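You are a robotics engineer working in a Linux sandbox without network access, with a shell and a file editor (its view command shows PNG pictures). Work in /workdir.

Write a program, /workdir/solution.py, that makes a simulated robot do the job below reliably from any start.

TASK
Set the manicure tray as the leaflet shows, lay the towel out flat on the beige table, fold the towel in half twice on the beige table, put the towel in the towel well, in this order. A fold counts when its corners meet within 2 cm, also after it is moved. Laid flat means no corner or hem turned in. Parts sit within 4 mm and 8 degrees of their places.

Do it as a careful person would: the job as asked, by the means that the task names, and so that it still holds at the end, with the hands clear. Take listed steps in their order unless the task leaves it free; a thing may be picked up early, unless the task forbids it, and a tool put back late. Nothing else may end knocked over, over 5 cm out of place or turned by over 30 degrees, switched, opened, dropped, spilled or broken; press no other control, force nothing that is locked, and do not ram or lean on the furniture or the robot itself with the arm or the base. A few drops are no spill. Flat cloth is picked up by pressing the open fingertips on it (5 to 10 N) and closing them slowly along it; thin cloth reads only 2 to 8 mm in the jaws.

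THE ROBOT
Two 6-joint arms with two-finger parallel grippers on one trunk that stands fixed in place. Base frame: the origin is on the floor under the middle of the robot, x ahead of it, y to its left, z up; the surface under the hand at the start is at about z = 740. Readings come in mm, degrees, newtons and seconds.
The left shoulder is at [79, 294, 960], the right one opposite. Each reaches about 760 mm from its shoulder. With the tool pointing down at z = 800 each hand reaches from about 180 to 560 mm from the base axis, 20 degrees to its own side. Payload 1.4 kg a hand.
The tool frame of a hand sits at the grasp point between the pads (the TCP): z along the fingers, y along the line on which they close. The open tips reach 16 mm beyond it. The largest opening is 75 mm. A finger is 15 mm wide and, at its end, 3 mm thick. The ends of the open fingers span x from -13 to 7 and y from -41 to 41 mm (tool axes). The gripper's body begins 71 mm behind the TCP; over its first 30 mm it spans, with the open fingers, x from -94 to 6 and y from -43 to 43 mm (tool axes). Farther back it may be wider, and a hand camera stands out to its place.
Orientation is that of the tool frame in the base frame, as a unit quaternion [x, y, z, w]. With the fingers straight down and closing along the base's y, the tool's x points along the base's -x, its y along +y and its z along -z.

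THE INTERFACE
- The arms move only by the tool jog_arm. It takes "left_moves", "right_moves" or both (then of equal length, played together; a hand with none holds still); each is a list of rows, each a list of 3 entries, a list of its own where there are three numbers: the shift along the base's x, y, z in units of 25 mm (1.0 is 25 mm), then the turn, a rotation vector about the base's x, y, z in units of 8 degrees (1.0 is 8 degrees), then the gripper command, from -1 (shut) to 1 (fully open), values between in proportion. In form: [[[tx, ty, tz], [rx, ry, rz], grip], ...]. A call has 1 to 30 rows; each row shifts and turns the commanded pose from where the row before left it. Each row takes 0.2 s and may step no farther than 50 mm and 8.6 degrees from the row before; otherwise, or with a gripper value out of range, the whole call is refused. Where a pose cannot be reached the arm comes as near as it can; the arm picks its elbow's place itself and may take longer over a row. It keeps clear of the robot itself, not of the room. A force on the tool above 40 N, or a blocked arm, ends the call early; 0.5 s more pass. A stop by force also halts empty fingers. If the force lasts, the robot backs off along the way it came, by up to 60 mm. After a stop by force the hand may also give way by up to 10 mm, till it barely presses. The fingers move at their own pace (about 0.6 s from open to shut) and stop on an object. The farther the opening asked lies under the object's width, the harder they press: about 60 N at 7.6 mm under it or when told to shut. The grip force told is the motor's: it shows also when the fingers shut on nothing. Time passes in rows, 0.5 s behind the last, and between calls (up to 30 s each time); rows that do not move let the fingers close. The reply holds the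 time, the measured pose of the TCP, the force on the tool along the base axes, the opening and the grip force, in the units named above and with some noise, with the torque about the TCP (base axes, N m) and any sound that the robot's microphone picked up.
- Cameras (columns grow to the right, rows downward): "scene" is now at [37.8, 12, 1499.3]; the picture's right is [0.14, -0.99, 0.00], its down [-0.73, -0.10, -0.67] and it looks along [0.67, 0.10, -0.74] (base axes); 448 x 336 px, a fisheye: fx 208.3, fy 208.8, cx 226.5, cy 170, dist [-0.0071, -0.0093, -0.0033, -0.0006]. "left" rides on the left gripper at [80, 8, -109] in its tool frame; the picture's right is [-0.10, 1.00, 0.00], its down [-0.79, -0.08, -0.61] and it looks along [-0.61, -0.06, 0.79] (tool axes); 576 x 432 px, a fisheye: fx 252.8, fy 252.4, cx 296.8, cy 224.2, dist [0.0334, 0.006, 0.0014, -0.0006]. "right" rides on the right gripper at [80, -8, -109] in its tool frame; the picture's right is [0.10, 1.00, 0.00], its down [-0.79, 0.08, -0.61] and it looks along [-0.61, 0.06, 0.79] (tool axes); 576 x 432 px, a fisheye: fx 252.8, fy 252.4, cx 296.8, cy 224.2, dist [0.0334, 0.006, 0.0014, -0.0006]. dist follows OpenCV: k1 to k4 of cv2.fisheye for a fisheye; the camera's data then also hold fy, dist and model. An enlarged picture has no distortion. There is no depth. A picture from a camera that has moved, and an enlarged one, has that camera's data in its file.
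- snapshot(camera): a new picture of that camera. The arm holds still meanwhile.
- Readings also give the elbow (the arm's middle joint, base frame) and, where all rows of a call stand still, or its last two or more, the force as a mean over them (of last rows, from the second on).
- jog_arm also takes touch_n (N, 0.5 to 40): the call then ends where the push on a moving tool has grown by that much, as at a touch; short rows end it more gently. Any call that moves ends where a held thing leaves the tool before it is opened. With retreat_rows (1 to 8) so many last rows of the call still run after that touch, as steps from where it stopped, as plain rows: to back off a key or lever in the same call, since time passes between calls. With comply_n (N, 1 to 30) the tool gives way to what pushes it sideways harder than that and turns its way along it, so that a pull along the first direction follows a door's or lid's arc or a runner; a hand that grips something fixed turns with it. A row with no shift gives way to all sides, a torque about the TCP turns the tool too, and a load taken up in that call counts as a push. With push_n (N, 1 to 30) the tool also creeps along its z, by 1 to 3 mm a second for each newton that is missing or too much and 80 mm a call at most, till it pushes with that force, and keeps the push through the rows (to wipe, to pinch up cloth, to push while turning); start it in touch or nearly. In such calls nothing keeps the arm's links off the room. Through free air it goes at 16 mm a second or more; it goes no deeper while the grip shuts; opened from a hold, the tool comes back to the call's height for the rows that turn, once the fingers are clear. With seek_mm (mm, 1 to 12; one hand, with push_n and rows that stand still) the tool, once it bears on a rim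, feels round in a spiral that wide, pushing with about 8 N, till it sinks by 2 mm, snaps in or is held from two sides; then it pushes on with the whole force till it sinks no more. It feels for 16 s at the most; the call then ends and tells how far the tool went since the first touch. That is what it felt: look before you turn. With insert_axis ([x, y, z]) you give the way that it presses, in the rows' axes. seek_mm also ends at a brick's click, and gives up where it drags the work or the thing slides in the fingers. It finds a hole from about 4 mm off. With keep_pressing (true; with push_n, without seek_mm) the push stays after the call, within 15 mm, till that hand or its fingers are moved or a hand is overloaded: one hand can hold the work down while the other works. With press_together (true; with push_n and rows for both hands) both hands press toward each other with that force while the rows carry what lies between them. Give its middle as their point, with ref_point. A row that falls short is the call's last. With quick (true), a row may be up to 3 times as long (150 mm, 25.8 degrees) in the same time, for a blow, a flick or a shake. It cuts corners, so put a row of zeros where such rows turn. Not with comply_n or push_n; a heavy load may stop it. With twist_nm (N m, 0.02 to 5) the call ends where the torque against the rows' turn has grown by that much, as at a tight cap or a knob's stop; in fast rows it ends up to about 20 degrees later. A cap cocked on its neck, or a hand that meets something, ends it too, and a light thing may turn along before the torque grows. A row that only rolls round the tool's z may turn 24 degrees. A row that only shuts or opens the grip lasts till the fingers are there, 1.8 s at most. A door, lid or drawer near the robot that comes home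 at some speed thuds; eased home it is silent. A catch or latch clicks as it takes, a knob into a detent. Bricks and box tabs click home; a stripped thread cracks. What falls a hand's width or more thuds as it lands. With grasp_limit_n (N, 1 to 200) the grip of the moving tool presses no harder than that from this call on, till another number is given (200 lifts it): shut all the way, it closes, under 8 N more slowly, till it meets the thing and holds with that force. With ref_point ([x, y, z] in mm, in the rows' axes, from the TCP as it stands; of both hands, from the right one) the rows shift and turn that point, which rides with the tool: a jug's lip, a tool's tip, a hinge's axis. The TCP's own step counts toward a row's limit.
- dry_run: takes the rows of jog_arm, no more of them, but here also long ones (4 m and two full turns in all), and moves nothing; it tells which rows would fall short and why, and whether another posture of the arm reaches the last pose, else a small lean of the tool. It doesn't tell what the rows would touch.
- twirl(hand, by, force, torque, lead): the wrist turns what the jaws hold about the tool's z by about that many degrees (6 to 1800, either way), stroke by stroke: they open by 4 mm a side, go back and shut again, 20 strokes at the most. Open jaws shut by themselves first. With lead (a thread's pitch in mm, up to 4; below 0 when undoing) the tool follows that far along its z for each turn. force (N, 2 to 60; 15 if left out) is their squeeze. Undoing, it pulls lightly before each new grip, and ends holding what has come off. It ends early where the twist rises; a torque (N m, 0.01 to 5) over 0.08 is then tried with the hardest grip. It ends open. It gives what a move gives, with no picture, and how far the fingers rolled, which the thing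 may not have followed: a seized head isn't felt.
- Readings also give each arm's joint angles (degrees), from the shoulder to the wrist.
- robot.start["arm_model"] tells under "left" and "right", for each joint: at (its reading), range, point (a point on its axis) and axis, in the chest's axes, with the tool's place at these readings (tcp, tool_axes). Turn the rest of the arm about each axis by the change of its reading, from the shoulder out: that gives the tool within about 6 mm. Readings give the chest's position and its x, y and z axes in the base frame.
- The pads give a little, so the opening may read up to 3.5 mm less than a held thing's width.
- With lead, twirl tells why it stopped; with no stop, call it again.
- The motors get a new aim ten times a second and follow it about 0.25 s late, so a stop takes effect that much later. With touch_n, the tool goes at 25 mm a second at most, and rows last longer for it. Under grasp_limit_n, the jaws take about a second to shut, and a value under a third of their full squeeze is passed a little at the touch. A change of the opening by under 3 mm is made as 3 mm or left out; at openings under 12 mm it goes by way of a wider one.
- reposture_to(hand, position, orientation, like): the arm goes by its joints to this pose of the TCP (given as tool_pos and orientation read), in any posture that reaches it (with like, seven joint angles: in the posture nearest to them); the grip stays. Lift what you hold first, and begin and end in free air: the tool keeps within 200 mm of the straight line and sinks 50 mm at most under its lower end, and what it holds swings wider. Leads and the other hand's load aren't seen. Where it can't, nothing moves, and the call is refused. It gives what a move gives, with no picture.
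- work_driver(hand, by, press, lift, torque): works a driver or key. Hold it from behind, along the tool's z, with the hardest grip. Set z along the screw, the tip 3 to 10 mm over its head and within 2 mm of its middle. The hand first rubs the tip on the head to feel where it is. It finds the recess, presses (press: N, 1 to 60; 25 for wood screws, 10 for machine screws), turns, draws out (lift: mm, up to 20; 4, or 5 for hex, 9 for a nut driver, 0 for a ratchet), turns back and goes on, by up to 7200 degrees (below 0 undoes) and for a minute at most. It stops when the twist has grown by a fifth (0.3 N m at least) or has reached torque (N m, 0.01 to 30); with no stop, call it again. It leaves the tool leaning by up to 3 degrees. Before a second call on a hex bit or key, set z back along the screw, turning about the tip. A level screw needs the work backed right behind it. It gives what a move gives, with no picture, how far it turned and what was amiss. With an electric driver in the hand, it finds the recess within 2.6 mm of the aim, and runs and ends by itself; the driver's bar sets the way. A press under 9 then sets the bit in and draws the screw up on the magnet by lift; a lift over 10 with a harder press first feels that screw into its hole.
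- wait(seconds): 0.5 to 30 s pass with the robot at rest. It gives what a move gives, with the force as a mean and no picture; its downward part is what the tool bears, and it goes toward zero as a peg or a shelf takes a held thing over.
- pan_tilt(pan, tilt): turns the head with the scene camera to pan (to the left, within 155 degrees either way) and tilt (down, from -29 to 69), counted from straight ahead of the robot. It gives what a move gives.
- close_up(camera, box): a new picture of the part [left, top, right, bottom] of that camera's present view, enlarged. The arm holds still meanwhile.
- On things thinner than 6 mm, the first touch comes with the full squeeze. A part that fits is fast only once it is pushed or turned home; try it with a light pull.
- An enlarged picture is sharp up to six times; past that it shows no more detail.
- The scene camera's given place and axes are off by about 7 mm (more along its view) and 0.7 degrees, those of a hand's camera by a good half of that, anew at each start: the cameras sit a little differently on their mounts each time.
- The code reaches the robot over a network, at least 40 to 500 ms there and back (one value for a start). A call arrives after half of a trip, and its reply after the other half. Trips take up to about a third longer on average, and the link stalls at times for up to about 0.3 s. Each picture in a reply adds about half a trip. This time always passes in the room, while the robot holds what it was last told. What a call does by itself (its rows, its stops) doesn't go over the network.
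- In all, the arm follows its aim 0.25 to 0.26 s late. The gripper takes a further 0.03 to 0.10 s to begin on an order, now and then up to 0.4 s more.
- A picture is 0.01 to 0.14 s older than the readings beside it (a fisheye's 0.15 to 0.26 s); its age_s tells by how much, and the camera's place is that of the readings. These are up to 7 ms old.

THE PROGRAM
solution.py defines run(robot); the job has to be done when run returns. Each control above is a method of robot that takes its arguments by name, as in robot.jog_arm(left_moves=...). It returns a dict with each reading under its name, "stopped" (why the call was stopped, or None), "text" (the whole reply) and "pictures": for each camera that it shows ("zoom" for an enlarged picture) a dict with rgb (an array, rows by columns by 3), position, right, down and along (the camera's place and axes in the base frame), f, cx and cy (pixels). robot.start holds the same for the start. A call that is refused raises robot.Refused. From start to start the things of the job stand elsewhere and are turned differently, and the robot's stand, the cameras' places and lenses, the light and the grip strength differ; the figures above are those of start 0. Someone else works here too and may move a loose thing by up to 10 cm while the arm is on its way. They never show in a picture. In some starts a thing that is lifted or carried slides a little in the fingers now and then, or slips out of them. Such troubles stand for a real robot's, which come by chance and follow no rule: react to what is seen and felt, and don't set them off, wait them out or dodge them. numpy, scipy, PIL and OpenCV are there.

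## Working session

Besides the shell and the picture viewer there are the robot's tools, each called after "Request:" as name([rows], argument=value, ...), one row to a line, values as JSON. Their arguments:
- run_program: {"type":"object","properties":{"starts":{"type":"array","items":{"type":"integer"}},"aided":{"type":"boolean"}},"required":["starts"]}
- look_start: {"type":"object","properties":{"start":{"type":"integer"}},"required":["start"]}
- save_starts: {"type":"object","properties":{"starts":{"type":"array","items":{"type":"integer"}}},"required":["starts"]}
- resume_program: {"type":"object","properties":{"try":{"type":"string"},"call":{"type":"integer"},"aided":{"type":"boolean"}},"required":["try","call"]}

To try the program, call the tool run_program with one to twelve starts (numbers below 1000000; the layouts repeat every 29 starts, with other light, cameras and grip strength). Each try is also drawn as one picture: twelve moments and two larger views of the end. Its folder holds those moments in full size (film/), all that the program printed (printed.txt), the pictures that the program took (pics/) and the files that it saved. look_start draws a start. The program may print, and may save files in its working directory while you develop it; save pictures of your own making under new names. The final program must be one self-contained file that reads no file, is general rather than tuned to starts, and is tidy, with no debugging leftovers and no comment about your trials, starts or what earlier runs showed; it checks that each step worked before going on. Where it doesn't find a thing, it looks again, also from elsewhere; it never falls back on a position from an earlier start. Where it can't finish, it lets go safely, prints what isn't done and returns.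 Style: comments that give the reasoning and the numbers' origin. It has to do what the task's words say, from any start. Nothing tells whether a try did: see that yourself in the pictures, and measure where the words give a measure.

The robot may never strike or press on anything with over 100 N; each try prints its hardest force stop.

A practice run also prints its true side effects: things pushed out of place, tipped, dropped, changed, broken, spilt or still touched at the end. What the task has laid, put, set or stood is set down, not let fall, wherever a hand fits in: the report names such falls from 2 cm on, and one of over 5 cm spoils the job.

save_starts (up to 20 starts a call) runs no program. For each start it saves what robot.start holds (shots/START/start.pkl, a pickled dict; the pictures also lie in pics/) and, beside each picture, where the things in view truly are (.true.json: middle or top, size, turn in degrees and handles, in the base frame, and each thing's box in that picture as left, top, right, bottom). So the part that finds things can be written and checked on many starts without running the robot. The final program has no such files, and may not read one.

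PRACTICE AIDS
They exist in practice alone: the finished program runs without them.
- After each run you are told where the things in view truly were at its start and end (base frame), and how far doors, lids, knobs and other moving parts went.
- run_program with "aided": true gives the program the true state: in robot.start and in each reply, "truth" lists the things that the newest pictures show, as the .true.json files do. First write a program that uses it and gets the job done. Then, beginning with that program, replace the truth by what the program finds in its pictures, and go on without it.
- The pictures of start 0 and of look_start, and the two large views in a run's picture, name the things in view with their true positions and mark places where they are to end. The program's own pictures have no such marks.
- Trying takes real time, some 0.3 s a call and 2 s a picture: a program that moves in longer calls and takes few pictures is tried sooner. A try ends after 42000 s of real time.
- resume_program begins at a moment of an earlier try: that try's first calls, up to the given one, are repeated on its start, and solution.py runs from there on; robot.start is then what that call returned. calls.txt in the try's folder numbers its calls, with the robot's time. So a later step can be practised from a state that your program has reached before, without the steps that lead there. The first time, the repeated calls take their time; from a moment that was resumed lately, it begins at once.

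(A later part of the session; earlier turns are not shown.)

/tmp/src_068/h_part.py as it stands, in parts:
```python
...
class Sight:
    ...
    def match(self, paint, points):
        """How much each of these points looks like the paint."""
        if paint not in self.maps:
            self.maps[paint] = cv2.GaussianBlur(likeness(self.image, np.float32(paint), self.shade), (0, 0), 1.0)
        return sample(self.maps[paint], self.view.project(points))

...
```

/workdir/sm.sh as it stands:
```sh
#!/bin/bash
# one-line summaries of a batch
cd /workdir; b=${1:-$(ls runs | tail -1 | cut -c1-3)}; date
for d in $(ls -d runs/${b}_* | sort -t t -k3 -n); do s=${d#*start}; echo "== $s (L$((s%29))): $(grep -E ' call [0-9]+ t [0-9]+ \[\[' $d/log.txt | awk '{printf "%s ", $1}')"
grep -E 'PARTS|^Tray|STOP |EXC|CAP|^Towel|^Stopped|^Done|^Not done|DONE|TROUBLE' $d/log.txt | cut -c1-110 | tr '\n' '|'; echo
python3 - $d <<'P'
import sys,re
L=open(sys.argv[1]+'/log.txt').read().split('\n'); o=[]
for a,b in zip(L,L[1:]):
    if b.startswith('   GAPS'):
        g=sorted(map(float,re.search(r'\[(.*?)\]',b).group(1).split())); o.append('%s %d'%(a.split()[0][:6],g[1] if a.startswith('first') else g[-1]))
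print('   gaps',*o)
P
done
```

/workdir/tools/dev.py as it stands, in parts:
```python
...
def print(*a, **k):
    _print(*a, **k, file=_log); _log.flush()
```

```bash
cd /workdir && cat src/m_cloth.py; sed -n 255,266p src/n_towel.py
```

```text
CLOTH_Z = TABLE_Z + 4.0                         # the top of one layer
LAYER = 3.0                                     # one layer's thickness under a finger
# Let go from this height, a pinched loop springs open; on the table it would stay as a wave or roll under.
DROP = 34.0


class Pinch:
    """Where the hand stands as it closes on cloth.

    On a heap (no layers given) both fingers close on xy. At a hem the inner finger
    pins the layers at xy while the outer one sweeps along the table and pushes them up.
    If that one skims so many mm over the table, the layers under it stay where they are."""

    def __init__(self, xy, inward, yaw, pitch, opening, layers, skim):
        self.xy, self.inward, self.opening, self.layers, self.skim = np.array(xy[:2]), inward, opening, layers, skim
        self.yaw, self.pitch, self.R, self.edge = yaw, pitch, tool_R(yaw, pitch), np.clip(0.6 * pitch - 3, -9, 6)
        self.hold = np.array([self.edge, 0.0, 13.0])        # where the cloth leaves the fingers (tool axes)
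        self.cost = self.askew = 0.0

    def pose(self, width):
        # The hand leans so that both fingers bear, till the cloth has buckled up between them.
        width = max(width, 5.0 + 2 * LAYER * self.layers)
        turn = rot(np.cross(self.inward, UP) * math.asin((LAYER * self.layers - self.skim) / max(width, 0.6 * self.opening)))
        middle = at(self.xy, TABLE_Z + LAYER * max(self.layers, 1)) - turn @ self.inward * width / 2 * (self.layers > 0)
        return middle - turn @ self.R @ [self.edge, 0, TIP], turn @ self.R

    def hover(self):
        p, R = self.pose(self.opening)
        return p + 45 * UP, R

    def turned(self, inward):
        """The tool's axes once the cloth is turned, lying level, to run along inward."""
        return rz(direction(inward) - direction(self.inward) + self.askew) @ self.R

    def closing(self, inward):
        return direction(self.turned(inward)[:, 1])


class Postures:
    """Ways for an arm to hold cloth at about one point, with their costs."""

    def __init__(self, points, axes, joints, gaps, cost=None, shapes=None):
        self.points, self.axes, self.joints, self.gaps, self.cost, self.shapes = points, axes, joints, gaps, cost, shapes


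class Carriage:
    """The postures in which an arm can hold cloth along a way, and the best run through them."""

    PITCH, ROLL, SPIN = combinations([-20, -10, 0, 12, 25, 38, 50, 62, 75, 90], [-40, -25, -12, 0, 12, 25, 40], range(-108, 109, 18))
    # Where the hand has no room, the cloth may be held this far off the way.
    DODGES = np.array([[0, 0, 0], [0, 15, 8], [0, -15, 0], [0, 0, 25], [-30, 10, 0], [0, 15, 45], [-60, 15, 10], [0, 0, 75]], float)

    LEANS = np.array([ry(a) @ rx(b) for a in (-30, -20, -10, 0, 10, 20, 30) for b in (-12, 0, 12)])

    def __init__(self, room, arm, pinch, points, inward, level):
        self.layers = [Postures(points[:1], arm.pose()[1][None], arm.joints()[None], room.gaps_to_things(arm, [arm.joints()], 10.0)[0])]
        hold, wanted = pinch.hold, pinch.R if inward is None else pinch.turned(inward)
        for k, point in enumerate(points[1:], 1):
            R = np.vstack([tool_R(arm.heading(point), self.PITCH, self.ROLL) @ rz(self.SPIN), wanted @ self.LEANS])
            # Jaws that end turned against the cloth, or that slant it, leave it twisted.
            late = (k / (len(points) - 1)) ** 4
            slant, turn = np.degrees(np.arccos(np.clip(R[:, 2] @ wanted[2], -1, 1))), wrap(direction(R[..., 1]) - direction(wanted[:, 1]))
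            awkward = (0, late, 1)[level] * 0.025 * slant ** 2 + (inward is not None) * late * (0.02 * turn ** 2 + 0.5 * (level > 0) * np.abs(turn))
            found = []
            for dodge in self.DODGES:
                joints = arm.inverse(point + dodge - R @ hold, R)
                # Only postures that the arm can get to from the last point are worth testing.
                some = (arm.margin(joints) > 3) & (spatial.distance.cdist(joints, self.layers[-1].joints, "chebyshev").min(1) < 45)
                if some.any():
                    gaps, (centres, radii) = room.gaps_to_things(arm, joints[some], 10.0)
                    cost = awkward[some] + strain(arm, joints[some]) + nearness(gaps) + (0.4 + 0.6 * late) * np.linalg.norm(dodge)
                    best = np.argsort(cost)[:400]
                    found.append((np.tile(point + dodge, (len(best), 1)), R[some][best], joints[some][best], gaps[best],
                                  cost[best], centres[:, best].swapaxes(0, 1)))
                    if cost.min() < 25 + 0.7 * np.linalg.norm(dodge):
                        break
            if not found:
                raise NoWay("the cloth cannot be carried so far")
            *columns, centres = map(np.concatenate, zip(*found))
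            self.layers.append(Postures(*columns, (centres.swapaxes(0, 1), radii)))
        self.keys = self.shapes = None

    def choose(self, others=None, caution=0.0):
        """Picks tool axes that change little and keep clear of the other arm's shapes."""
        best, backs = np.zeros(1), []
        for k, (last, layer) in enumerate(zip(self.layers, self.layers[1:])):
            turn = np.arccos(np.clip((layer.axes.reshape(-1, 9) @ last.axes.reshape(-1, 9).T - 1) / 2, -1, 1))
            # The camera, 150 mm from the cloth, must not swing farther than there is room at both ends.
            swing = np.clip(150 * turn - np.clip(layer.gaps[:, None], 8, None) - np.clip(last.gaps, 8, None), 0, None)
            total = (best + 0.008 * np.degrees(turn) ** 2 + 0.05 * swing ** 2
                     + 0.002 * spatial.distance.cdist(layer.joints, last.joints, "sqeuclidean"))
            best = total.min(1) + layer.cost + (nearness(gaps_between(layer.shapes, others[k]) - caution) if others else 0)
            backs.append(total.argmin(1))
        k, self.keys, self.shapes = best.argmin(), [], []
        for layer, back in zip(self.layers[:0:-1], backs[::-1]):
            self.keys.insert(0, (layer.points[k], layer.axes[k]))
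            self.shapes.insert(0, (layer.shapes[0][:, k], layer.shapes[1]))
            k = back[k]
        self.keys.insert(0, (self.layers[0].points[0], self.layers[0].axes[0]))


class ClothHands:
    """Pinching, carrying and letting go of cloth with one hand or both."""

    def __init__(self, rig):
        self.rig, self.room = rig, rig.room
        self.held = {}                          # the pinch of each arm that holds cloth
        self.ends = {}

    def pinches(self, arm, xy, inward, opening, layers=0, give=40, end=None, beside=(), skim=0.0):
        """The ways to pinch at xy, closing within give degrees of inward, the best first.

        With end, (place, inward), the wrist must also have room to turn the cloth that way;
        beside are the shapes of the other arm where that is to come."""
        found = []
        for off, sense, pitch in zip(*combinations(range(-give, give + 1, 10), (-90, 90), (-30, -20, -10, 0, 10, 20, 30, 38, 44, 49))):
            way = rz(off) @ at(inward, 0)
            pinch = Pinch(xy, way, direction(way) + sense, pitch, opening, layers, skim)
            pinch.askew, pinch.cost = off, 16 * (off / max(give, 1)) ** 2 + 0.012 * pitch ** 2 * (1.5 if pitch < 0 else 1)
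            if end:
                pinch.cost += min(0.1 * max(abs(wrap(pinch.closing(end[1]) - 90 - arm.heading(end[0]))) - 95, 0) ** 2, 120)
            found.append(pinch)
        costs = np.array([pinch.cost for pinch in found])
        for width, poses in ((opening, [p.hover() for p in found]), (opening, [p.pose(opening) for p in found]),
                             (10.0, [p.pose(10.0) for p in found])):
            joints = arm.inverse(*map(np.array, zip(*poses)))
            costs[arm.margin(joints) < 2] = np.inf
            some = costs < 300
            if some.any():
                gaps, shapes = self.room.gaps_to_things(arm, joints[some], width)
                for other in [self.room.other_arm(arm), *beside]:
                    gaps = np.minimum(gaps, gaps_between(shapes, other))
                costs[some] += (nearness(gaps) + strain(arm, joints[some])) / 3
        if end and layers and some.any():
            # A hand that has to slant at the end lets its corner fall some mm off.
            R, holds = (np.array(column)[some] for column in zip(*[(pinch.turned(end[1]), pinch.hold) for pinch in found]))
            joints = arm.inverse(at(end[0], TABLE_Z + DROP) - np.einsum("kij,kj->ki", R, holds), R)
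            costs[some] += np.minimum(nearness(self.room.gaps_to_things(arm, joints, 10.0)[0]) + strain(arm, joints), 20)
        for pinch, cost in zip(found, costs):
            pinch.cost = cost
        return [found[k] for k in np.argsort(costs) if costs[k] < 300]

    def take(self, arm, xy, inward, opening, layers=0, give=40, end=None, beside=(), check=None, skim=0.0):
        """Pinches the cloth; jaws that stay empty try again, wider and deeper.

        A heap looks longer than it is by its height's shadow, so there they try nearer to the head."""
        for more in (0.0, 7.0, 14.0):
            deeper = xy + more * (inward if layers else -3 * unit(xy))
            ways = self.pinches(arm, deeper, inward, min(opening + more, 75.0), layers, give, end, beside, skim)
            for pinch in ways[:2] + ways[3::4][:4]:
                try:
                    down = [arm.inverse(*pinch.pose(mm)) for mm in (pinch.opening, 10.0)]
                    self.room.travel(arm, arm.inverse(*pinch.hover()), pinch.opening, then=down)
                    break
                except NoWay:
                    continue
            else:
                raise Trouble("the %s hand cannot get at the cloth" % arm.hand)
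            if check and not more:
                check()
            self.held[arm] = pinch
            width = self.pinch(arm, pinch)
            # One layer mostly reads 4 to 6 mm, and two read 7 or more.
            if EMPTY + 0.5 < width < (6.8 if skim and more < 14 else 12 + 2 * layers):
                return pinch
            skim += 2.5 * np.sign(skim * (width - 5))
            self.let_go({arm: np.zeros(2)}, width + 30)
            if width > 12:
                # From a thick bunch the towel would stand out sideways and sweep over the tray.
                raise Trouble("the %s hand took a whole bunch" % arm.hand)
        raise Trouble("the %s hand got no cloth" % arm.hand)

    def pinch(self, arm, pinch):
        """Presses the open tips on the cloth and closes them slowly; returns what the jaws read."""
        p, R = pinch.pose(pinch.opening)
        arm.through([(p + 12 * UP, R)], step=12.0)
        arm.settle(p + 12 * UP, R, mm=1.5, tries=2)
        way = arm.commands(arm.solve(line([arm.pose(), (p, R)], 4.0)))
        push = arm.pressing([0, 0, -max(6.0, 3.5 + pinch.layers)])
        widths = list(np.arange(pinch.opening - 4, 4, -4.0)) + [0.0] * 3
        closing = arm.commands(arm.solve([pinch.pose(mm) for mm in widths]), arm.inverse(p, R))
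        try:
            drive({arm: (way + [way[-1] + push * k for k in (0.5, 1, 1)] + [q + push for q in closing],
                         [grip_for(mm) for mm in [pinch.opening] * (3 + len(way)) + widths])}, grasp_limit_n=200)
        except Trouble:
            if arm.opening >= EMPTY:
                raise
        return arm.opening

    def holding(self, arm):
        p, R = arm.pose()
        return p + R @ self.held[arm].hold

    def plan_carry(self, ways, spacing, step, inward, level):
        """True joint angles for each row, {arm: joints}, that take the cloth along its ways."""
        points = {arm: np.vstack([self.holding(arm), way]) for arm, way in ways.items()}
        length = np.max([np.linalg.norm(np.diff(p, axis=0), axis=1) for p in points.values()], 0)
        marks = np.concatenate([[0.0]] + [k + np.linspace(0, 1, int(mm / spacing) + 2)[1:] for k, mm in enumerate(length)])
        runs = {arm: Carriage(self.room, arm, self.held[arm], np.array([np.interp(marks, np.arange(len(p)), c) for c in p.T]).T,
                              inward and inward[arm], level) for arm, p in points.items()}
        first, second = list(runs.values())[0], list(runs.values())[-1]
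        if first is second:
            first.choose([self.room.other_arm(*ways)] * len(marks), self.room.caution)
        else:
            # Each arm in turn makes the best of where the other has chosen to be.
            second.choose()
            for one, other in ((first, second), (second, first)) * 2:
                one.choose(other.shapes, self.room.caution)
        keys = {arm: run.keys for arm, run in runs.items()}
        rows = np.max([[max(mm / step, deg / 6.0, 0.5) for mm, deg in map(pose_gap, way[:-1], way[1:])] for way in keys.values()], 0)
        ends = np.r_[0, np.cumsum(rows)]
        # Speed rises over the first three rows and falls over the last three, so that the cloth swings little.
        count = int(ends[-1]) + 4
        speed = np.minimum(1, np.minimum(np.arange(count) + 1, count - np.arange(count)) / 4)
        times = np.interp(np.cumsum(speed) / speed.sum() * ends[-1], ends, np.arange(len(ends)))
        poses = {arm: [between(way[k], way[k + 1], t - k) for t in times for k in [min(int(t), len(way) - 2)]] for arm, way in keys.items()}
        return {arm: arm.solve([(p - R @ self.held[arm].hold, R) for p, R in way]) for arm, way in poses.items()}

    def cleared(self, arm, joints):
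        """The way, bent round what it would graze between its planned points; None if 40 mm do not suffice."""
        need = min(self.room.gaps_to_things(arm, [arm.joints()], 10.0)[0][0], 6.0) - 5

        def lacks(way):
            return np.maximum(need - self.room.gaps_to_things(arm, way, 10.0)[0], 0) + 100 * (arm.margin(way) < -2)

        joints = np.array(joints)
        for _ in range(5):
            if not lacks(joints).any():
                return list(joints)
            (p, R), bump = arm.forward(joints), np.exp(-((np.arange(len(joints)) - lacks(joints).argmax()) / 3.0) ** 2)
            joints = min((arm.inverse(p + np.outer(bump, d), R) for d in 10 * np.vstack([np.eye(3), -np.eye(3)])), key=lambda way: lacks(way).sum())
        return None

    def carry(self, ways, step=20.0, inward=None, level=0, still=2, exact=False):
        """Takes the held cloth through points, {arm: points}, the hands in step with each other.

        With inward, {arm: direction}, the hands turn the cloth so; with level 1 it ends level, with 2 it stays so.
        With exact, nothing moves unless they can end within 18 mm and 15 degrees of what is asked."""
        for caution, spacing in ((0.0, 65.0), (10.0, 40.0), (24.0, 28.0)):
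            with self.room.careful(caution):
                joints = self.plan_carry(ways, spacing, step, inward, level)
            joints = {arm: self.cleared(arm, way) for arm, way in joints.items()}
            if all(joints.values()) and allowed(joints):
                break
        else:
            raise NoWay("no clear way to carry the cloth")
        for arm, way in joints.items() if exact else ():
            (p, R), pinch = arm.forward(way[-1]), self.held[arm]
            if np.linalg.norm(p + R @ pinch.hold - ways[arm][-1]) > 18 or abs(wrap(direction(R[:, 1]) - pinch.closing(inward[arm]))) > 15:
                raise NoWay("the hand cannot bring the cloth there")
        commands = {arm: arm.commands(way) for arm, way in joints.items()}
        self.ends = {arm: arm.forward(way[-1]) for arm, way in joints.items()}
        drive({arm: (way + way[-1:] * still, [arm.grip] * (len(way) + still)) for arm, way in commands.items()})
        if min(arm.opening for arm in ways) < EMPTY:
            raise Trouble("the cloth slipped out")

    def settle(self):
        """Makes up for what the hands have fallen short of the end of their last way."""
        for arm, pose in self.ends.items():
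            arm.settle(*pose, mm=1.5, tries=2)

    def let_go(self, ways, opening=50.0, wipe=0.0):
        """Opens with the inner finger at rest, then wipes the hem outward and rises; {arm: outward}."""
        plans = {}
        for arm, outward in ways.items():
            p, R = arm.pose()
            out = at(outward, 0)
            spread = (opening - arm.opening) / 2 * abs(R[:, 1] @ out)
            offsets = [out * spread * t for t in (0.2, 0.5, 0.8, 1, 1)] + [out * (spread + wipe * t) + 8 * UP for t in (0, 0.33, 0.66, 1)]
            offsets += [offsets[-1] + mm * UP for mm in (10, 25, 45)]
            joints = [arm.joints()]
            least = min(self.room.gaps(arm, joints, opening)[0] - 1, 12.0)
            for d in offsets:
                # Where a thing or a joint's limit is in the way, the hand only rises.
                here = arm.forward(joints[-1])[0]
                for q in (arm.inverse(p + d, R), arm.inverse(at(here, p[2] + d[2]), R), joints[-1]):
                    if arm.margin(q) > 0 and self.room.gaps(arm, [q], opening)[0] > least:
                        break
                joints.append(q)
            widths = arm.opening + (opening - arm.opening) * np.minimum(1, np.arange(1, len(joints)) / 3.5)
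            plans[arm] = arm.commands(joints[1:]), [grip_for(mm) for mm in widths]
            self.held.pop(arm, None)
        drive(plans)
    def set_back(self, outline, corner, along, outward):
        """How far the top layer's edge lies behind the outermost one, beside a corner of the folded towel.

        Its shadow ends in the innermost rise of light; with none in sight, the edges are flush."""
        u, v = ((outline.points - corner) @ np.c_[along, outward]).T
        places, depths = np.arange(18.0, 46.0), np.arange(-3, 34, 0.5)
        edge = np.array([v[np.abs(u - mm) < 1.5].max() for mm in places])
        points = corner + places[:, None, None] * along + (edge[:, None] - depths)[..., None] * outward
        light = cv2.remap(log_colour(self.plan.rgb).mean(-1), self.plan.to_px(points).astype(np.float32), None, cv2.INTER_LINEAR)
        rise = 2 * ndimage.gaussian_filter1d(light.mean(0), 2, order=1)
        edges = depths[(rise == ndimage.maximum_filter1d(rise, 5)) & (rise > 0.03) & (depths > 2.5)]
        # It lies about 8.5 mm higher, and so seems to lean away from the head, which is 750 mm up. Its blur adds 1.7 mm.
```

```bash
cd /workdir && cat src/f_room.py; cat exp26.py; cat exp30.py; cat tools/devcloth.py; cat /tmp/ed.py
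```

```text
def hand_shape():
    """Spheres (x, y, z, radius; tool axes) over the shut gripper, and how each moves as it opens.

    A finger is a wedge: its back edge slants to x = -94 and it thickens from 3 to 33 mm."""
    spheres = []
    for z, back in ((16, -9), (8, -14), (-1, -21), (-10, -30), (-19, -40), (-28, -52), (-37, -70), (-46, -94), (-57, -94)):
        for x in np.linspace(back, 6, int((6 - back) / 13) + 2):
            spheres += [(x, side * y, z, 0, side) for y in (0, 3 + 0.4 * (16 - z)) for side in (-0.5, 0.5)]
    spheres = [(x, 2 * y, z, r, side) for x, y, z, r, side in spheres]
    spheres += [(x, y, -73, 14, 0) for x in (-82, -56, -30, -6) for y in (-33, -11, 11, 33)]       # rail
    spheres += [(-44, 0, z, 31, 0) for z in (-100, -130, -160)] + [(-82, 0, -100, 18, 0)]          # motors
    spheres += [(x, 0, -124, 12, 0) for x in (10, 35, 60)] + [(88, y, -120, 17, 0) for y in (-8, 8)]  # camera
    return np.array(spheres, float)


HAND_SHAPE = hand_shape()
LOW_THINGS = ("board", "file holder", "pusher holder", "tray")


def arm_shapes(arm, joints, opening):
    """Spheres over the hand, what it carries and the links, for each set of joint angles.

    The centres come twice: where they truly are, and where the robot reads them to be."""
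    own = np.vstack([HAND_SHAPE[:, :3] + HAND_SHAPE[:, 4:] * [0, opening, 0], arm.load[:, :3]])
    both = np.array([joints, np.subtract(joints, arm.fix[:6])])
    p, R, (shoulder, elbow, joint, wrist, outward) = forward(arm.hand, both, links=True)
    links = [wrist + 35 * outward, wrist + 62 * outward, joint, joint + 45 * outward, (shoulder + 2 * elbow) / 3]
    links += [elbow + t * (joint - elbow) for t in (0.0, 0.2, 0.4, 0.6, 0.8)]
    centres = np.concatenate([own @ np.swapaxes(R, -1, -2) + p[..., None, :], np.stack(links, -2)], -2)
    centres[0] = centres[0] @ arm.foot[0].T + arm.foot[1]
    return centres, np.r_[HAND_SHAPE[:, 3], arm.load[:, 3], 36, 36, 44, 36, 44, 52, 48, 44, 42, 42]


def gaps_to(solids, centres, radii):
    gaps, middles = np.full(len(centres), 999.0), centres[:, :len(HAND_SHAPE)].mean(1)
    for solid in solids:
        # The whole hand lies within 170 mm of its middle; farther things can only meet the links.
        near = solid.distance(middles) < 230
        gaps = np.minimum(gaps, (solid.distance(centres[:, -10:]) - radii[-10:]).min(1))
        if near.any():
            gaps[near] = np.minimum(gaps[near], (solid.distance(centres[near]) - radii).min(1))
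    return gaps


def gaps_between(shapes, other):
    """Gaps from many postures of one arm to one of the other, less 10 mm for their sway.

    The robot's self-check keeps a hand some 20 to 30 mm farther off the other arm's links."""
    def coarse(centres, radii):
        # Every fifth of the fingers' points will do for this.
        some = (radii > 0) | (np.arange(len(radii)) % 5 == 0)
        return centres[..., some, :], (radii + np.r_[np.zeros(len(radii) - 10), [16] * 5, [26] * 5])[some]

    (own, radii), (far, far_radii) = coarse(*shapes), coarse(*other)
    apart = [(spatial.distance.cdist(a.reshape(-1, 3), b) - far_radii).min(1) for a, b in zip(own, far)]
    return (np.min(apart, 0).reshape(-1, len(radii)) - radii).min(1) - 10


def nearness(gaps):
    """Cost of coming near things; under 6 mm it outweighs all else."""
    return 0.04 * np.clip(25 - gaps, 0, None) ** 2 + 1000 * (gaps < 6)


def strain(arm, joints):
    """Cost of coming near the joints' limits."""
    return 0.15 * np.clip(10 - arm.margin(np.asarray(joints)), 0, None) ** 2


class Solid:
    """A box, or a cylinder about its own z, that the arms keep clear of."""

    def __init__(self, centre, R, half, cylinder=False):
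        self.centre, self.R, self.half, self.cylinder = np.array(centre, float), R, np.array(half, float), cylinder

    def distance(self, points):
        d = np.abs((points - self.centre) @ self.R)
        if self.cylinder:
            d = np.stack([np.hypot(d[..., 0], d[..., 1]) - self.half[0], d[..., 2] - self.half[2]], -1)
        else:
            d = d - self.half
        return np.linalg.norm(np.maximum(d, 0), axis=-1) + np.minimum(d.max(-1), 0)


def upright_box(low, high):
    return Solid((np.array(low) + high) / 2, np.eye(3), (np.array(high) - low) / 2)


class Room:
    """What stands around the arms, and ways between it."""

    def __init__(self, arms):
        self.arms = arms
        self.solids = {}
        self.caution = 0.0
        # The robot's own beam, mast and arm feet, as far as its self-check keeps an arm off them.
        self.body = [upright_box([-100, -440, 745], [163, 440, 856]), Solid([10, 0, 1200], np.eye(3), [63, 63, 400], True)]
        self.body += [Solid([60, 300 * side, 920], np.eye(3), [60, 60, 75], True) for side in SIDE.values()]

    @contextlib.contextmanager
    def careful(self, mm):
        """Meanwhile every gap counts as so much less; for ways that the self-check has refused."""
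        self.caution = mm
        try:
            yield
        finally:
            self.caution = 0.0

    def floor(self, points, margin):
        """Height of the table, or of the low things on it, under these points; edges count margin mm wider."""
        height = np.full(points.shape[:-1], TABLE_Z)
        for name in LOW_THINGS:
            if name in self.solids:
                solid = self.solids[name]
                own = (points[..., :2] - solid.centre[:2]) @ solid.R[:2, :2]
                height[(np.abs(own) < solid.half[:2] + margin).all(-1)] = solid.centre[2] + solid.half[2]
                if name == "tray":
                    height[(np.abs(own - WELL_CENTRE) < WELL_HALF - margin).all(-1)] = TABLE_Z + TRAY_FLOOR
        return height

    def other_arm(self, arm):
        centres, radii = arm_shapes(arm.other, [arm.other.joints()], arm.other.opening)
        return centres[:, 0], radii

    def gaps(self, arm, joints, opening, skip=()):
        """For each set of joint angles the least distance to anything, the other arm included."""
        gaps, shapes = self.gaps_to_things(arm, joints, opening, skip)
        return np.minimum(gaps, gaps_between(shapes, self.other_arm(arm)) - self.caution)

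    def gaps_to_things(self, arm, joints, opening, skip=()):
        (centres, read), radii = shapes = arm_shapes(arm, joints, opening)
        # The fingertips have to work near the table, so there the gap counts from their
        # own level: it is only asked that the rest of the hand stays higher up.
        slack = np.zeros(len(radii))
        slack[:len(HAND_SHAPE)] = np.clip(HAND_SHAPE[:, 2] + 40, 0, 56) * 0.5
        slack[len(HAND_SHAPE):len(HAND_SHAPE) + len(arm.load)] = 30
        # The self-check goes by the joints' readings, not by their true angles.
        return np.min([(centres[..., 2] - radii + slack).min(1) - TABLE_Z,
                       gaps_to([solid for name, solid in self.solids.items() if name not in skip], centres, radii) - self.caution / 3,
                       gaps_to(self.body, centres, radii) + 12, gaps_to(self.body, read, radii) - 4 - self.caution], 0), shapes

    def route(self, arm, goal, opening, start=None, skip=(), keep=25.0):
        """Corners in joint space of a short way to goal that keeps so many mm off things.

        The shortest way through a set of likely and random postures is tried leg by leg."""
        start = arm.joints() if start is None else start
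        ends = self.gaps(arm, [start, goal], opening, skip)
        ends_p = arm.forward([start, goal])[0]

        def clear(joints):
            away = np.linalg.norm(arm.forward(joints)[0][:, None] - ends_p, axis=2)
            need = np.minimum(keep, (np.minimum(ends, 12.0) - 3.0 + 0.1 * away).min(1))
            return self.gaps(arm, joints, opening, skip) >= need

        def raised(q, mm):
            p, R = arm.forward(q)
            for lean in (0, 15, 30):
                heading = rz(arm.heading(p))
                up = arm.inverse(p + mm * UP, heading @ ry(-lean) @ heading.T @ R)
                if arm.margin(up) > 2:
                    return up
            return q

        if clear(arm.curve([goal], 25.0, start)).all():
            return [goal]
        rng = np.random.default_rng(0)
        vias = [raised(q, mm) for q in (start, (start + goal) / 2, goal) for mm in (40, 90, 160)]
        vias += [np.array([q[0], -10, -5, -20, 0, q[5]]) for q in (start, goal)]
        vias += [start + (goal - start) * rng.uniform() + rng.normal(0, 0.3 + k / 70, 6) * [20, 20, 20, 25, 20, 40]
                 - [0, 12, 0, 0, 0, 0] for k in range(90)]
        vias += [arm.inverse(p + rng.normal(0, 50, 3) + 50 * UP, R) for p, R in map(arm.forward, (start, goal)) for _ in range(25)]
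        vias = np.array(vias)[arm.margin(np.array(vias)) > 2]
        nodes = np.vstack([start, goal, vias[clear(vias)]])
        cost = spatial.distance.squareform(spatial.distance.pdist(nodes * [1, 1, 1, 0.6, 0.6, 0.3]) + 8.0)
        tried = set()
        for _ in range(60):
            before = csgraph.dijkstra(cost, indices=1, return_predecessors=True)[1]
            if before[0] < 0:
                break
            way = [0]
            while way[-1] != 1:
                way.append(before[way[-1]])
            for a, b in zip(way[:-1], way[1:]):
                if (a, b) not in tried and not clear(arm.curve([nodes[b]], 25.0, nodes[a])).all():
                    cost[a, b] = cost[b, a] = 0.0
                    break
                tried.add((a, b))
            else:
                return list(nodes[way[1:]])
        if keep < 25:
            raise NoWay("no clear way for the %s arm" % arm.hand)
        first, last = (self.way_out(arm, q, opening, skip) for q in (start, goal))
        return first[1:] + self.route(arm, last[-1], opening, first[-1], skip, 12.0) + last[-2::-1]

    def way_out(self, arm, q, opening, skip):
        """Small steps out of a tight place, each to where the arm is freest."""
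        rng, way, gap = np.random.default_rng(0), [q], self.gaps(arm, [q], opening, skip)[0]
        for _ in range(14):
            tries = np.array([t for t in way[-1] + rng.normal(0, 1, (60, 6)) * [1.2, 1.5, 2, 3, 3, 4] if arm.margin(t) > 0] or way[-1:])
            gaps = self.gaps(arm, tries, opening, skip)
            if gap > 50 or gaps.max() <= gap:
                break
            way, gap = way + [tries[gaps.argmax()]], gaps.max()
        return way

    def travel(self, arm, goal, opening=None, step=35.0, skip=(), then=()):
        """Goes to goal on a way that the self-check passes, as it must the joint angles that then follow."""
        for caution in (0.0, 12.0, 30.0):
            with self.careful(caution):
                corners = self.route(arm, goal, max(arm.opening, opening or 0.0), skip=skip)
            if allowed({arm: arm.curve(corners, step) + list(then)}):
                return arm.swing(corners, opening, step)
        raise NoWay("the %s arm would meet the robot itself" % arm.hand)
def run(robot):
    robot=Counted(robot); rig=load_cal(robot); tell_stops(rig); S=fake_set(rig,robot)
    try:
        S.make_room(); F=Folding(S); T=F.towel; F.follow_tray(); spy(robot,T,False); watch(robot,T)
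        print('site',T.site.origin,'%.0f'%direction(T.site.ahead),'fold',F.side,F.site.origin,'%.0f'%direction(F.site.ahead),rig.front,rig.side); capped(T,10)
        F.finish(); print('DONE')
    except (Trouble,SystemError) as e: print('TROUBLE',e)
    except Exception:
        import traceback; print('EXC',traceback.format_exc()[-700:])
def run(robot):
    # the real run(), with logging
    robot=Counted(robot); G=globals(); box={}
    cal=Rig.calibrate; si=Setting.__init__; fi=Folding.__init__; ft=Folding.choose_site
    def calibrate(rig): cal(rig); tell_stops(rig); print('calibrated t %d'%robot.t)
    def s_init(S,rig): si(S,rig); record(robot,S,False); box['S']=S
    def f_init(F,S):
        report(robot,S); fi(F,S); T=F.towel; spy(robot,T,False); watch(robot,T); capped(T,CAP); judge(F); box['T']=T
    def site(F):
        r=ft(F); T=F.towel; print('site',T.site.origin,'%.0f'%direction(T.site.ahead),'fold',r[0],r[1].origin,'%.0f'%direction(r[1].ahead),F.rig.front,F.rig.side); return r
    Rig.calibrate=calibrate; Setting.__init__=s_init; Folding.__init__=f_init; Folding.choose_site=site
    try: main(robot)
    except SystemError: print('CAP')
    except Exception:
        import traceback; print('EXC',traceback.format_exc()[-900:])
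    if 'S' in box: report(robot,box['S'])
CAP=26
def show(robot,rig,tag,zoom=True):
    rig.overview(); t=robot.truth['towel']; c=np.array(t['own_corners'])
    if zoom:
        m=np.array(t['centre'],float); rig.close_view(m+np.array([[-200,-200,0],[200,200,0],[-200,200,0],[200,-200,0]]))
    print(tag,'call',robot.n,'t',robot.t,c.astype(int).tolist(),'open',t['lies_open'],'top',t['top_z'],'sides',np.linalg.norm(c-np.roll(c,-1,0),axis=1).astype(int))
    return np.array([mine(rig,robot,p) for p in c])
def mine(rig,robot,p):
    t=robot.truth['manicure tray']; return rz(rig.tray[2]-t['yaw'])@(np.array(p,float)-[t['centre'][0],t['centre'][1],0])+[rig.tray[0],rig.tray[1],0]
def P(*a): return np.array(a,float)
def pinch(a,xy,R,opening=38,force=5,z=757):
    g=np.r_[xy[:2],z+40]; g0=opening/37.5-1
    a.through([(g+[0,0,50],R),(g,R)],grip=g0); a.settle(g,R,mm=2,tries=2)
    a.through([(np.r_[g[:2],z],R)],step=8,still=1)
    base=a.q+a.lag; d=a.pressing([0,0,-force])
    a._send([base+d*.5,base+d,base+d]+[base+d]*10,[g0]*3+list(np.linspace(g0,-1,8))+[-1,-1]); print('pinch',a.pose()[0],a.force,a.opening)
def load_cal(robot):
    rig=Rig(robot)
    for l,r,fix,head,tray in CALS:
        if np.linalg.norm(np.r_[l,r]-np.r_[robot.start['left_tool_pos'],robot.start['right_tool_pos']])<3:
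            for a,f in zip(rig.arms.values(),fix): a.set_fix(np.array(f))
            rig.head_fix=tuple(np.array(h) for h in head); robot.pan_tilt(pan=0,tilt=60)
            rig.rest_both()
            rig.overview(); rig.set_tray(np.array(tray)); rig.find_table(); return rig
    rig.calibrate(); checkpoint(robot,'cal',rig)
    pickle.dump((robot.start['left_tool_pos'],robot.start['right_tool_pos'],[a.fix for a in rig.arms.values()],rig.head_fix,rig.tray),open('cal.pkl','wb'))
    return rig
_n=[0]
def seen(robot,T,tag,o=None):
    o=o or T.look(); t=robot.truth['towel']; c=np.array([mine(T.rig,robot,p) for p in t['own_corners']])
    print(tag,'call',robot.n,'t',int(robot.t),c.astype(int).tolist(),'open',t['lies_open'],'top',t['top_z'],'sides',np.linalg.norm(c-np.roll(c,-1,0),axis=1).astype(int),'area',int(o.area/100),'rect',o.rectangle()[2].round())
    D=spatial.distance.pdist(c[:,:2])
    if 'fold' in tag or 'well' in tag: n=o.rectangle()[1]; print('   GAPS',D.round(),((c-c[c[:,2].argmin()])[:,:2]@np.c_[n,left_of(n)]).round().astype(int).tolist(),c[:,2].astype(int))
    im=T.plan.rgb.copy(); px=lambda p: tuple(T.plan.to_px(p).round().astype(int).tolist())
    for t in o.tips(): cv2.line(im,px(t.xy-4*t.inward),px(t.xy-16*t.inward),(0,255,0) if t.crisp else (255,255,0),2)
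    for k,p in enumerate(c): cv2.circle(im,px(p),3+3*k,(255,0,0),1)
    im=np.ascontiguousarray(im.transpose(1,0,2)[::-1,::-1]); im=cv2.resize(im,None,fx=.7,fy=.7,interpolation=cv2.INTER_AREA); cv2.putText(im,tag,(3,14),0,.5,(255,255,255),1)
    _n[0]+=1; cv2.imwrite('t%02d.png'%_n[0],im[...,::-1]); pickle.dump((T.plan.rgb,T.plan.low,o.points,c),open('t%02d.pkl'%_n[0],'wb'))
    return o,c
def corners(robot,rig): return np.array([mine(rig,robot,p) for p in robot.truth['towel']['own_corners']])
def rescue(T,e):
    print(' TROUBLE',e)
    for a in (T.left,T.right):
        p,R=a.pose()
        if p[2]<1150:
            a.jaws(40)
            try: a.through([(p+40*UP,R)])
            except Trouble: pass
def true_solids(rig,robot):
    for n,t in robot.truth.items():
        if n in ('manicure tray','towel','beige table','towel well') or 'centre' not in t: continue
        c=mine(rig,robot,t['centre']); s=np.array(t['size'])/2
        if t.get('tilt',0)>5: s[:]=s.max()
        rig.room.solids[n]=Solid(c,rz(t['yaw']),s)
    R,p=tray_pose(rig.tray)
    for n,h in dict(lotion=99,cleanser=84,block=85,file=110,cup=42,jar=44,pot=36,pusher=112).items():
        x,y,r,_=HOLES[n]; rig.room.solids['set '+n]=Solid(p+R@[x,y,6+h/2],R,[r+2,r+2,h/2],True)
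def film(rig,tag):
    v=rig.overview(); im=cv2.resize(v.rgb[90:336,60:300],None,fx=1.5,fy=1.5,interpolation=cv2.INTER_CUBIC); cv2.putText(im,tag,(3,14),0,.5,(255,255,255),1)
    _n[0]+=1; cv2.imwrite('t%02d.png'%_n[0],im[...,::-1])
def fences(a,b): m=at((a[:2]+b[:2])/2,0); return (m,unit(at(a[:2]-b[:2],0))),(m,unit(at(b[:2]-a[:2],0)))
def handpic(a,tag,size=60):
    v=a.look(); p,R=a.pose(); z=a.look_closely(v,p+R[:,2]*14+np.array([[size,0,0],[-size,0,0],[0,size,0],[0,-size,0]]),0)
    im=cv2.resize(z.rgb,(380,380),interpolation=cv2.INTER_AREA); cv2.putText(im,tag,(3,14),0,.5,(255,255,255),1)
    _n[0]+=1; cv2.imwrite('t%02d.png'%_n[0],im[...,::-1])

def spy(robot,T,pics=True):
    look=T.look; H=T.hands; pinch=H.pinch; k=[0]
    def look2(*a):
        o=look(*a); seen(robot,T,str(getattr(T,'last',None)),o); k[0]+=1; checkpoint(robot,'%d'%robot.n,T.rig); return o
    def pinch2(a,p,*args):
        w=pinch(a,p,*args); print(' pinch',a.hand,p.xy,'L',p.layers,'op',p.opening,'cost %.0f yaw %.0f tilt %.0f'%(p.cost,direction(p.R[:,1])-90,math.degrees(math.acos(min(1,-p.R[2,2])))),'->',w)
        if pics and p.layers: handpic(a,'%s L%d %.1f'%(a.hand,p.layers,w))
        return w
    T.look=look2; H.pinch=pinch2
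def blockers(rig,arm,q,op=50,lim=45):
    C,r=arm_shapes(arm,[q],op); c=C[0,0]; out={n:(round((s.distance(c)-r).min()),int((s.distance(c)-r).argmin())) for n,s in list(rig.room.solids.items())+[('body%d'%k,b) for k,b in enumerate(rig.room.body)] if (s.distance(c)-r).min()<lim}
    g=gaps_between((C,r),rig.room.other_arm(arm))[0]
    if g<lim: out['arm']=round(g)
    return out
def tell_stops(rig):
    global drive
    d=drive
    def drive(plans,**k):
        try: d(plans,**k)
        except Trouble as e:
            print('  STOP',str(e)[:150],[(a.hand,a.joints().round().tolist(),blockers(rig,a,a.joints(),a.opening)) for a in rig.arms.values()]); raise
def watch(robot,T):
    H=T.hands; let_go=H.let_go; carry=H.carry; last={}
    def carry2(ways,*a,**k):
        carry(ways,*a,**k)
        inward=a[1] if len(a)>1 else None
        for arm,w in ways.items():
            R=arm.pose()[1]; W=H.held[arm].turned(inward[arm]) if inward else R
            last[arm]='%s miss %s slant %.0f yaw %.0f'%(arm.hand[0],(H.holding(arm)-w[-1]).round().astype(int).tolist(),math.degrees(math.acos(min(1,R[2]@W[2]))),wrap(direction(R[:,1])-direction(W[:,1])))
    def let2(ways,*a,**k):
        if getattr(T,'last','') in ('first_fold','second_fold','put_in_well','lay_flat'):
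            T.rig.overview(); print('  let',[last.get(x) for x in ways],[H.holding(x)[:2].round().astype(int).tolist() for x in ways],corners(robot,T.rig).round().astype(int).tolist())
        let_go(ways,*a,**k)
    H.carry=carry2; H.let_go=let2
def capped(T,N):
    look=T.look; n=[0]
    def f(*a):
        o=look(*a); n[0]+=1
        if n[0]>=N and not a: raise SystemError('cap')
        return o
    T.look=f
def slide(T,xy,vec,force,top=7,opening=40):
    a=T.left; R=tool_R(wrap(direction(vec),180),0); p=at(xy,TABLE_Z+TIP+top)
    T.rig.room.travel(a,a.inverse(p+45*UP,R),opening); a.through([(p+12*UP,R)],step=12); a.settle(p+12*UP,R,mm=1.5,tries=2)
    way=a.commands(a.solve(line([a.pose(),(p,R)],4.0))); push=a.pressing([0,0,-force])
    drive({a:(way+[way[-1]+push*k for k in (.5,1,1)],[a.grip]*(len(way)+3))}); p0=a.pose()[0]; f0=a.force; aim=np.zeros(2); log=[]
    for _ in range(4):
        miss=vec-(a.pose()[0]-p0)[:2]
        if np.linalg.norm(miss)<1.5: break
        way=a.commands(a.solve(line([(p+at(aim,0),R),(p+at(aim+miss,0),R)],3.0)),a.inverse(p+at(aim,0),R)); aim=aim+miss
        drive({a:([q+push for q in way+way[-1:]*2],[a.grip]*(len(way)+2))}); log.append((a.pose()[0]-p0).round(1).tolist())
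    here=a.pose()[0]; a.through([(here+10*UP,R),(here+45*UP,R)],step=5)
    print(' slide',xy,vec,force,'z %.1f'%(p0[2]-TABLE_Z-TIP),f0,log)
NAMES=dict(cleanser='cleanser bottle',lotion='hand lotion bottle',file='salon file',block='shine block',jar='cuticle cream jar',cup='soaking cup',pusher='cuticle pusher',pot='dappen pot')
def pack(s): return dict(view=s.view.__dict__,table=s.table,doubt=s.doubt,fingers=s.fingers and (s.fingers[0].__dict__,s.fingers[1].astype(np.uint8)))
def pose_of(t): return t and (t.p,t.R,t.quality)
def record(robot,S,keep=True):
    F=S.finder; rig=S.rig; n=[0]; cur={}
    def dump(tag,**d):
        n[0]+=1
        if keep: pickle.dump(dict(d,solids={k:v.__dict__ for k,v in rig.room.solids.items()},tray=rig.tray,front=rig.front,side=rig.side,truth=dict(robot.truth)),open('r%03d_%s.pkl'%(n[0],tag),'wb'))
    def wrap_(o,name,f):
        g=getattr(o,name); setattr(o,name,lambda *a,**k: f(g,*a,**k))
    def vs(name,p):
        t=robot.truth[NAMES[name]]; return '%s tilt %.0f/%d q %.2f'%((p.middle-mine(rig,robot,t['centre'])).round().astype(int).tolist(),p.tilt,t['tilt'],p.quality) if p else None
    def search(g,name,sights,low,high):
        p=g(name,sights,low,high)
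        if cur.get('sights') is not sights: cur['sights']=sights; dump('survey',sights=[pack(s) for s in sights],low=low,high=high)
        t=robot.truth[NAMES[name]]
        if n[0]>1 or not p or p.quality<.4 or abs(p.tilt-t['tilt'])>5 or np.linalg.norm(p.middle-mine(rig,robot,t['centre']))>9: print(' found',name,vs(name,p))
        return p
    wrap_(F,'search',search)
    def closer(g,*a): cur['close']=g(*a); return cur['close']
    wrap_(F,'closer',closer)
    def look_again(g,arm,name,s):
        before=F.parts[name]; p=None
        try: p=g(arm,name,s); return p
        finally:
            dump('pick_'+name,sight=pack(cur['close']),guess=pose_of(before),found=pose_of(p),tool=arm.pose())
            print('  look',p and '%s tilt %.0f q %.2f'%(p.middle-before.middle,p.tilt,p.quality))
    wrap_(S,'look_again',look_again)
    def pick(g,name,m):
        cur['name']=name; z=m.part.R.T@m.pose[1]
        print(name,'t %d call %d'%(robot.t,robot.n),m.arm.hand,'cost %.0f lean %.0f width %.0f/%.0f'%(m.cost,math.degrees(math.atan2(-z[2,0],-z[2,2])),m.width,m.opening),'STOP%d'%m.goal.tilt if np.linalg.norm(m.goal.p-S.hole(name).p)>1 else ''); return g(name,m)
    wrap_(S,'pick',pick)
    for a in rig.arms.values():
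        def jaws(g,o,*x,**k):
            w=g(o,*x,**k)
            if o==0 and 'name' in cur and k.get('grasp_limit_n',0)<30: print('  grip',w)
            return w
        wrap_(a,'jaws',jaws)
    def see_held(g,arm):
        before=S.held; s=g(arm); h=S.held; dump('held_'+cur['name'],sight=pack(cur['close']),guess=pose_of(before),found=pose_of(h),tool=arm.pose(),opening=arm.opening,filled=S.filled()); turn=np.degrees(rotvec(h.R@before.R.T))
        if h is before or np.linalg.norm(h.p-before.p)>2.5 or np.linalg.norm(turn)>3: print('  held op %.1f'%arm.opening,'foot',h.p-before.p,'turn',turn,'SAME' if h is before else '')
        return s
    wrap_(S,'see_held',see_held)
    def see_tray(g,sight,name):
        fit=fit_tray(sight.view,rig.tray,S.filled()+[name],near=True); R,p=sight.view.R@fit.R,sight.view.p+sight.view.R@fit.t; d=S.hole(name,(R,p)).p-S.hole(name).p
        if fit.count<100 or fit.share<.55 or np.linalg.norm(d)>3: print('  tray n %d share %.2f'%(fit.count,fit.share),d)
        return g(sight,name)
    wrap_(S,'see_tray',see_tray)
    def lower(g,arm,p,R):
        ok=g(arm,p,R); print('  lower','P'*ok[1],arm.pose()[0]-p); return ok
    wrap_(S,'lower',lower)
    def footed(g,part,sights):
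        p=g(part,sights); name=[n for n in SHAPES if SHAPES[n] is part.shape][0]
        if name=='file' or p.quality<.3:
            dump('set_'+name,sight=pack(sights[0]),guess=pose_of(part),found=pose_of(p)); t=robot.truth[NAMES[name]]
            print('   true',name,(mine(rig,robot,t['centre'])-S.hole(name).middle).round(1),t['tilt'])
        return p
    wrap_(F,'footed',footed)
def report(robot,S):
    S.rig.rest_both(); S.rig.overview(); S.rig.close_view(S.rig.tray_corners(),12); out=[]
    for n in ORDER:
        t=robot.truth[NAMES[n]]; d=mine(S.rig,robot,t['centre'])-S.hole(n).middle
        if np.linalg.norm(d)>3.5 or t['tilt']>5: out.append((n,d.round().tolist(),t['tilt']))
    print('PARTS t %d'%robot.t,'OK' if not out else out)
def fake_set(rig,robot):
    S=Setting(rig); true_solids(rig,robot); S.finder.find_board()
    for k in [k for k in rig.room.solids if k.startswith('set ') or k=='manicure board']: del rig.room.solids[k]
    for n in ORDER: S.finder.note(n,S.hole(n))
    return S

def judge(F,force=0):
    true=F.is_true; left=[force]
    def is_true(o):
        v=F.first_fold_error(o) if F.folds==1 else F.second_fold_gap(o); aim=F.aim; ok=true(o)
        print('  judge fold',F.folds,'%.1f'%v,'aim %.1f'%aim,ok)
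        if ok and F.folds==2 and left[0]: left[0]-=1; print('  judge FORCED'); return False
        return ok
    F.is_true=is_true
def sub(f,a,b,n=1):
    s=open(f).read(); assert a in s,(f,a[:60]); open(f,'w').write(s.replace(a,b) if n==0 else s.replace(a,b,n))
def cut(f,a,b,new):
    s=open(f).read(); i=s.index(a); j=s.index(b,i) if b else len(s); open(f,'w').write(s[:i]+new+s[j:])
```

```bash
cd /workdir && python - <<'E'
import glob,re,numpy as np,math
RS=np.array([60.,-300.])
out={}
for f in sorted(glob.glob('runs/0[67]*_start*/log.txt')):
    s=int(f.split('start')[1].split('/')[0])
    for l in open(f):
        m=re.match(r'site \[\s*([\d.]+)\s+([\d.]+)\s*\] (-?\d+) fold (-?\d) \[\s*([\d.]+)\s+([\d.]+)\s*\] (-?\d+) ([\d.]+) ([\d.]+)',l)
        if m:
            x,y,t=map(float,m.groups()[:3]); a=np.array([math.cos(math.radians(t)),math.sin(math.radians(t))]); le=np.array([-a[1],a[0]])
            d=np.array([x,y])+15*le-RS; r=math.sqrt(738**2-(d@le)**2)-d@a
            out.setdefault(s%29,[]).append((f[5:8],s,int(r),int(x),int(y),int(t),int(float(m.group(8))),int(float(m.group(9))))); break
for k in sorted(out): print(k,out[k][-3:])
E
./sm.sh 070
```

```text
0 [('061', 0, 364, 260, 160, 0, 214, 518), ('068', 0, 364, 260, 160, 0, 214, 518)]
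1 [('061', 1, 407, 260, 104, 0, 206, 474), ('070', 1, 407, 260, 104, 0, 206, 474)]
2 [('060', 118, 411, 250, 112, 0, 180, 436), ('068', 2, 411, 250, 112, 0, 184, 435), ('069', 147, 411, 250, 112, 0, 182, 437)]
3 [('060', 119, 357, 310, 104, 0, 274, 464), ('068', 3, 362, 310, 96, 0, 274, 464)]
4 [('061', 4, 356, 240, 192, 0, 202, 526), ('069', 149, 356, 240, 192, 0, 202, 526), ('070', 4, 356, 240, 192, 0, 202, 527)]
5 [('061', 5, 397, 270, 104, 0, 202, 419), ('068', 5, 397, 270, 104, 0, 202, 419), ('069', 150, 391, 270, 112, 0, 206, 426)]
6 [('061', 6, 367, 250, 168, 0, 204, 518), ('069', 151, 374, 250, 160, 0, 206, 518), ('070', 6, 367, 250, 168, 0, 204, 518)]
7 [('068', 7, 330, 250, 208, 0, 202, 521), ('069', 152, 352, 250, 216, -5, 202, 521), ('070', 7, 330, 250, 208, 0, 202, 521)]
8 [('068', 8, 443, 250, 64, 0, 204, 427)]
9 [('068', 9, 357, 280, 144, 0, 258, 466), ('069', 154, 357, 280, 144, 0, 256, 468), ('070', 9, 357, 280, 144, 0, 258, 466)]
10 [('068', 10, 433, 250, 80, 0, 190, 441)]
11 [('060', 127, 368, 250, 200, -5, 206, 530), ('070', 11, 363, 240, 216, -5, 208, 531)]
12 [('060', 128, 357, 260, 168, 0, 194, 477), ('061', 12, 364, 260, 160, 0, 194, 475)]
13 [('069', 158, 402, 300, 48, 0, 268, 421), ('070', 13, 378, 310, 72, 0, 274, 421)]
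14 [('060', 130, 381, 250, 152, 0, 178, 486), ('068', 14, 381, 250, 152, 0, 180, 486)]
15 [('069', 160, 376, 280, 120, 0, 250, 487), ('070', 15, 376, 280, 120, 0, 250, 486)]
16 [('061', 16, 360, 250, 176, 0, 204, 534), ('070', 16, 367, 250, 168, 0, 204, 534)]
19 [('061', 19, 394, 250, 136, 0, 210, 527)]
21 [('061', 21, 346, 240, 232, -5, 196, 534), ('068', 21, 355, 240, 224, -5, 196, 534), ('069', 166, 355, 240, 224, -5, 196, 534)]
23 [('068', 23, 447, 260, 40, 0, 212, 422), ('069', 168, 457, 250, 40, 0, 206, 420), ('070', 23, 447, 260, 40, 0, 214, 422)]
25 [('060', 141, 359, 290, 160, -5, 264, 470)]
26 [('061', 26, 360, 250, 176, 0, 192, 535), ('068', 26, 360, 250, 176, 0, 192, 535)]
27 [('060', 143, 290, 270, 280, -10, 250, 582), ('069', 172, 265, 270, 272, -5, 250, 580), ('070', 27, 300, 270, 272, -10, 250, 582)]
28 [('061', 28, 396, 260, 120, 0, 190, 478), ('069', 173, 396, 260, 120, 0, 194, 480), ('070', 28, 396, 260, 120, 0, 194, 478)]
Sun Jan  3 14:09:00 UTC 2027
== 1 (L1): None turn_over lay_flat first_fold second_fold put_in_well 
DONE|
   gaps first_ 17 second 13 put_in 17
== 4 (L4): None turn_over lay_flat first_fold lay_flat lay_flat lay_flat lay_flat lay_flat turn_over lay_flat first_fold second_fold put_in_well 
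Towel: the right hand cannot get at the cloth|  STOP the arm stopped: row 5 (row 5: the arm would meet the robot's body; short by 6.0 mm and 1.0 degrees) [(|Towel: the arm stopped: row 5 (row 5: the arm would meet the robot's body; short by 6.0 mm and 1.0 degrees)|Towel: the right hand cannot get at the cloth|DONE|
   gaps first_ 21 first_ 25 second 15 put_in 14
== 6 (L6): None turn_over lay_flat first_fold second_fold 
TROUBLE no way|
   gaps first_ 14 second 20
== 7 (L7): None turn_over lay_flat smooth first_fold second_fold put_in_well 
DONE|
   gaps first_ 18 second 12 put_in 14
== 9 (L9): None turn_over lay_flat first_fold second_fold put_in_well 
DONE|
   gaps first_ 19 second 12 put_in 13
== 11 (L11): None turn_over lay_flat first_fold second_fold put_in_well 
DONE|
   gaps first_ 14 second 13 put_in 21
== 13 (L13): None turn_over lay_flat first_fold second_fold put_in_well 
DONE|
   gaps first_ 24 second 16 put_in 21
== 15 (L15): None turn_over lay_flat first_fold lay_flat smooth lay_flat smooth first_fold second_fold put_in_well put_in_well put_in_well 
  STOP the arm stopped: stopped in row 14 (left hand): the force on the tool passed its limit at 40 N (the rea|Towel: the arm stopped: stopped in row 14 (left hand): the force on the tool passed its limit at 40 N (the rea|  STOP the arm stopped: stopped in row 15 (left hand): the force on the tool passed its limit at 44 N (the rea|Towel: the arm stopped: stopped in row 15 (left hand): the force on the tool passed its limit at 44 N (the rea|DONE|
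   gaps first_ 22 first_ 16 second 15 put_in 16 put_in 22 put_in 32
== 16 (L16): None turn_over lay_flat first_fold second_fold put_in_well 
DONE|
   gaps first_ 16 second 14 put_in 14
== 23 (L23): None turn_over lay_flat first_fold lay_flat first_fold lay_flat first_fold second_fold 
TROUBLE no way|
   gaps first_ 22 first_ 18 first_ 16 second 10
== 27 (L27): None shift lay_flat smooth smooth lay_flat smooth smooth turn_over draw_corner lay_across turn_over draw_corner lay_across 
Towel: the right hand got no cloth|TROUBLE cap|
   gaps
== 28 (L28): None turn_over lay_flat first_fold second_fold put_in_well 
DONE|
   gaps first_ 8 second 17 put_in 21
```

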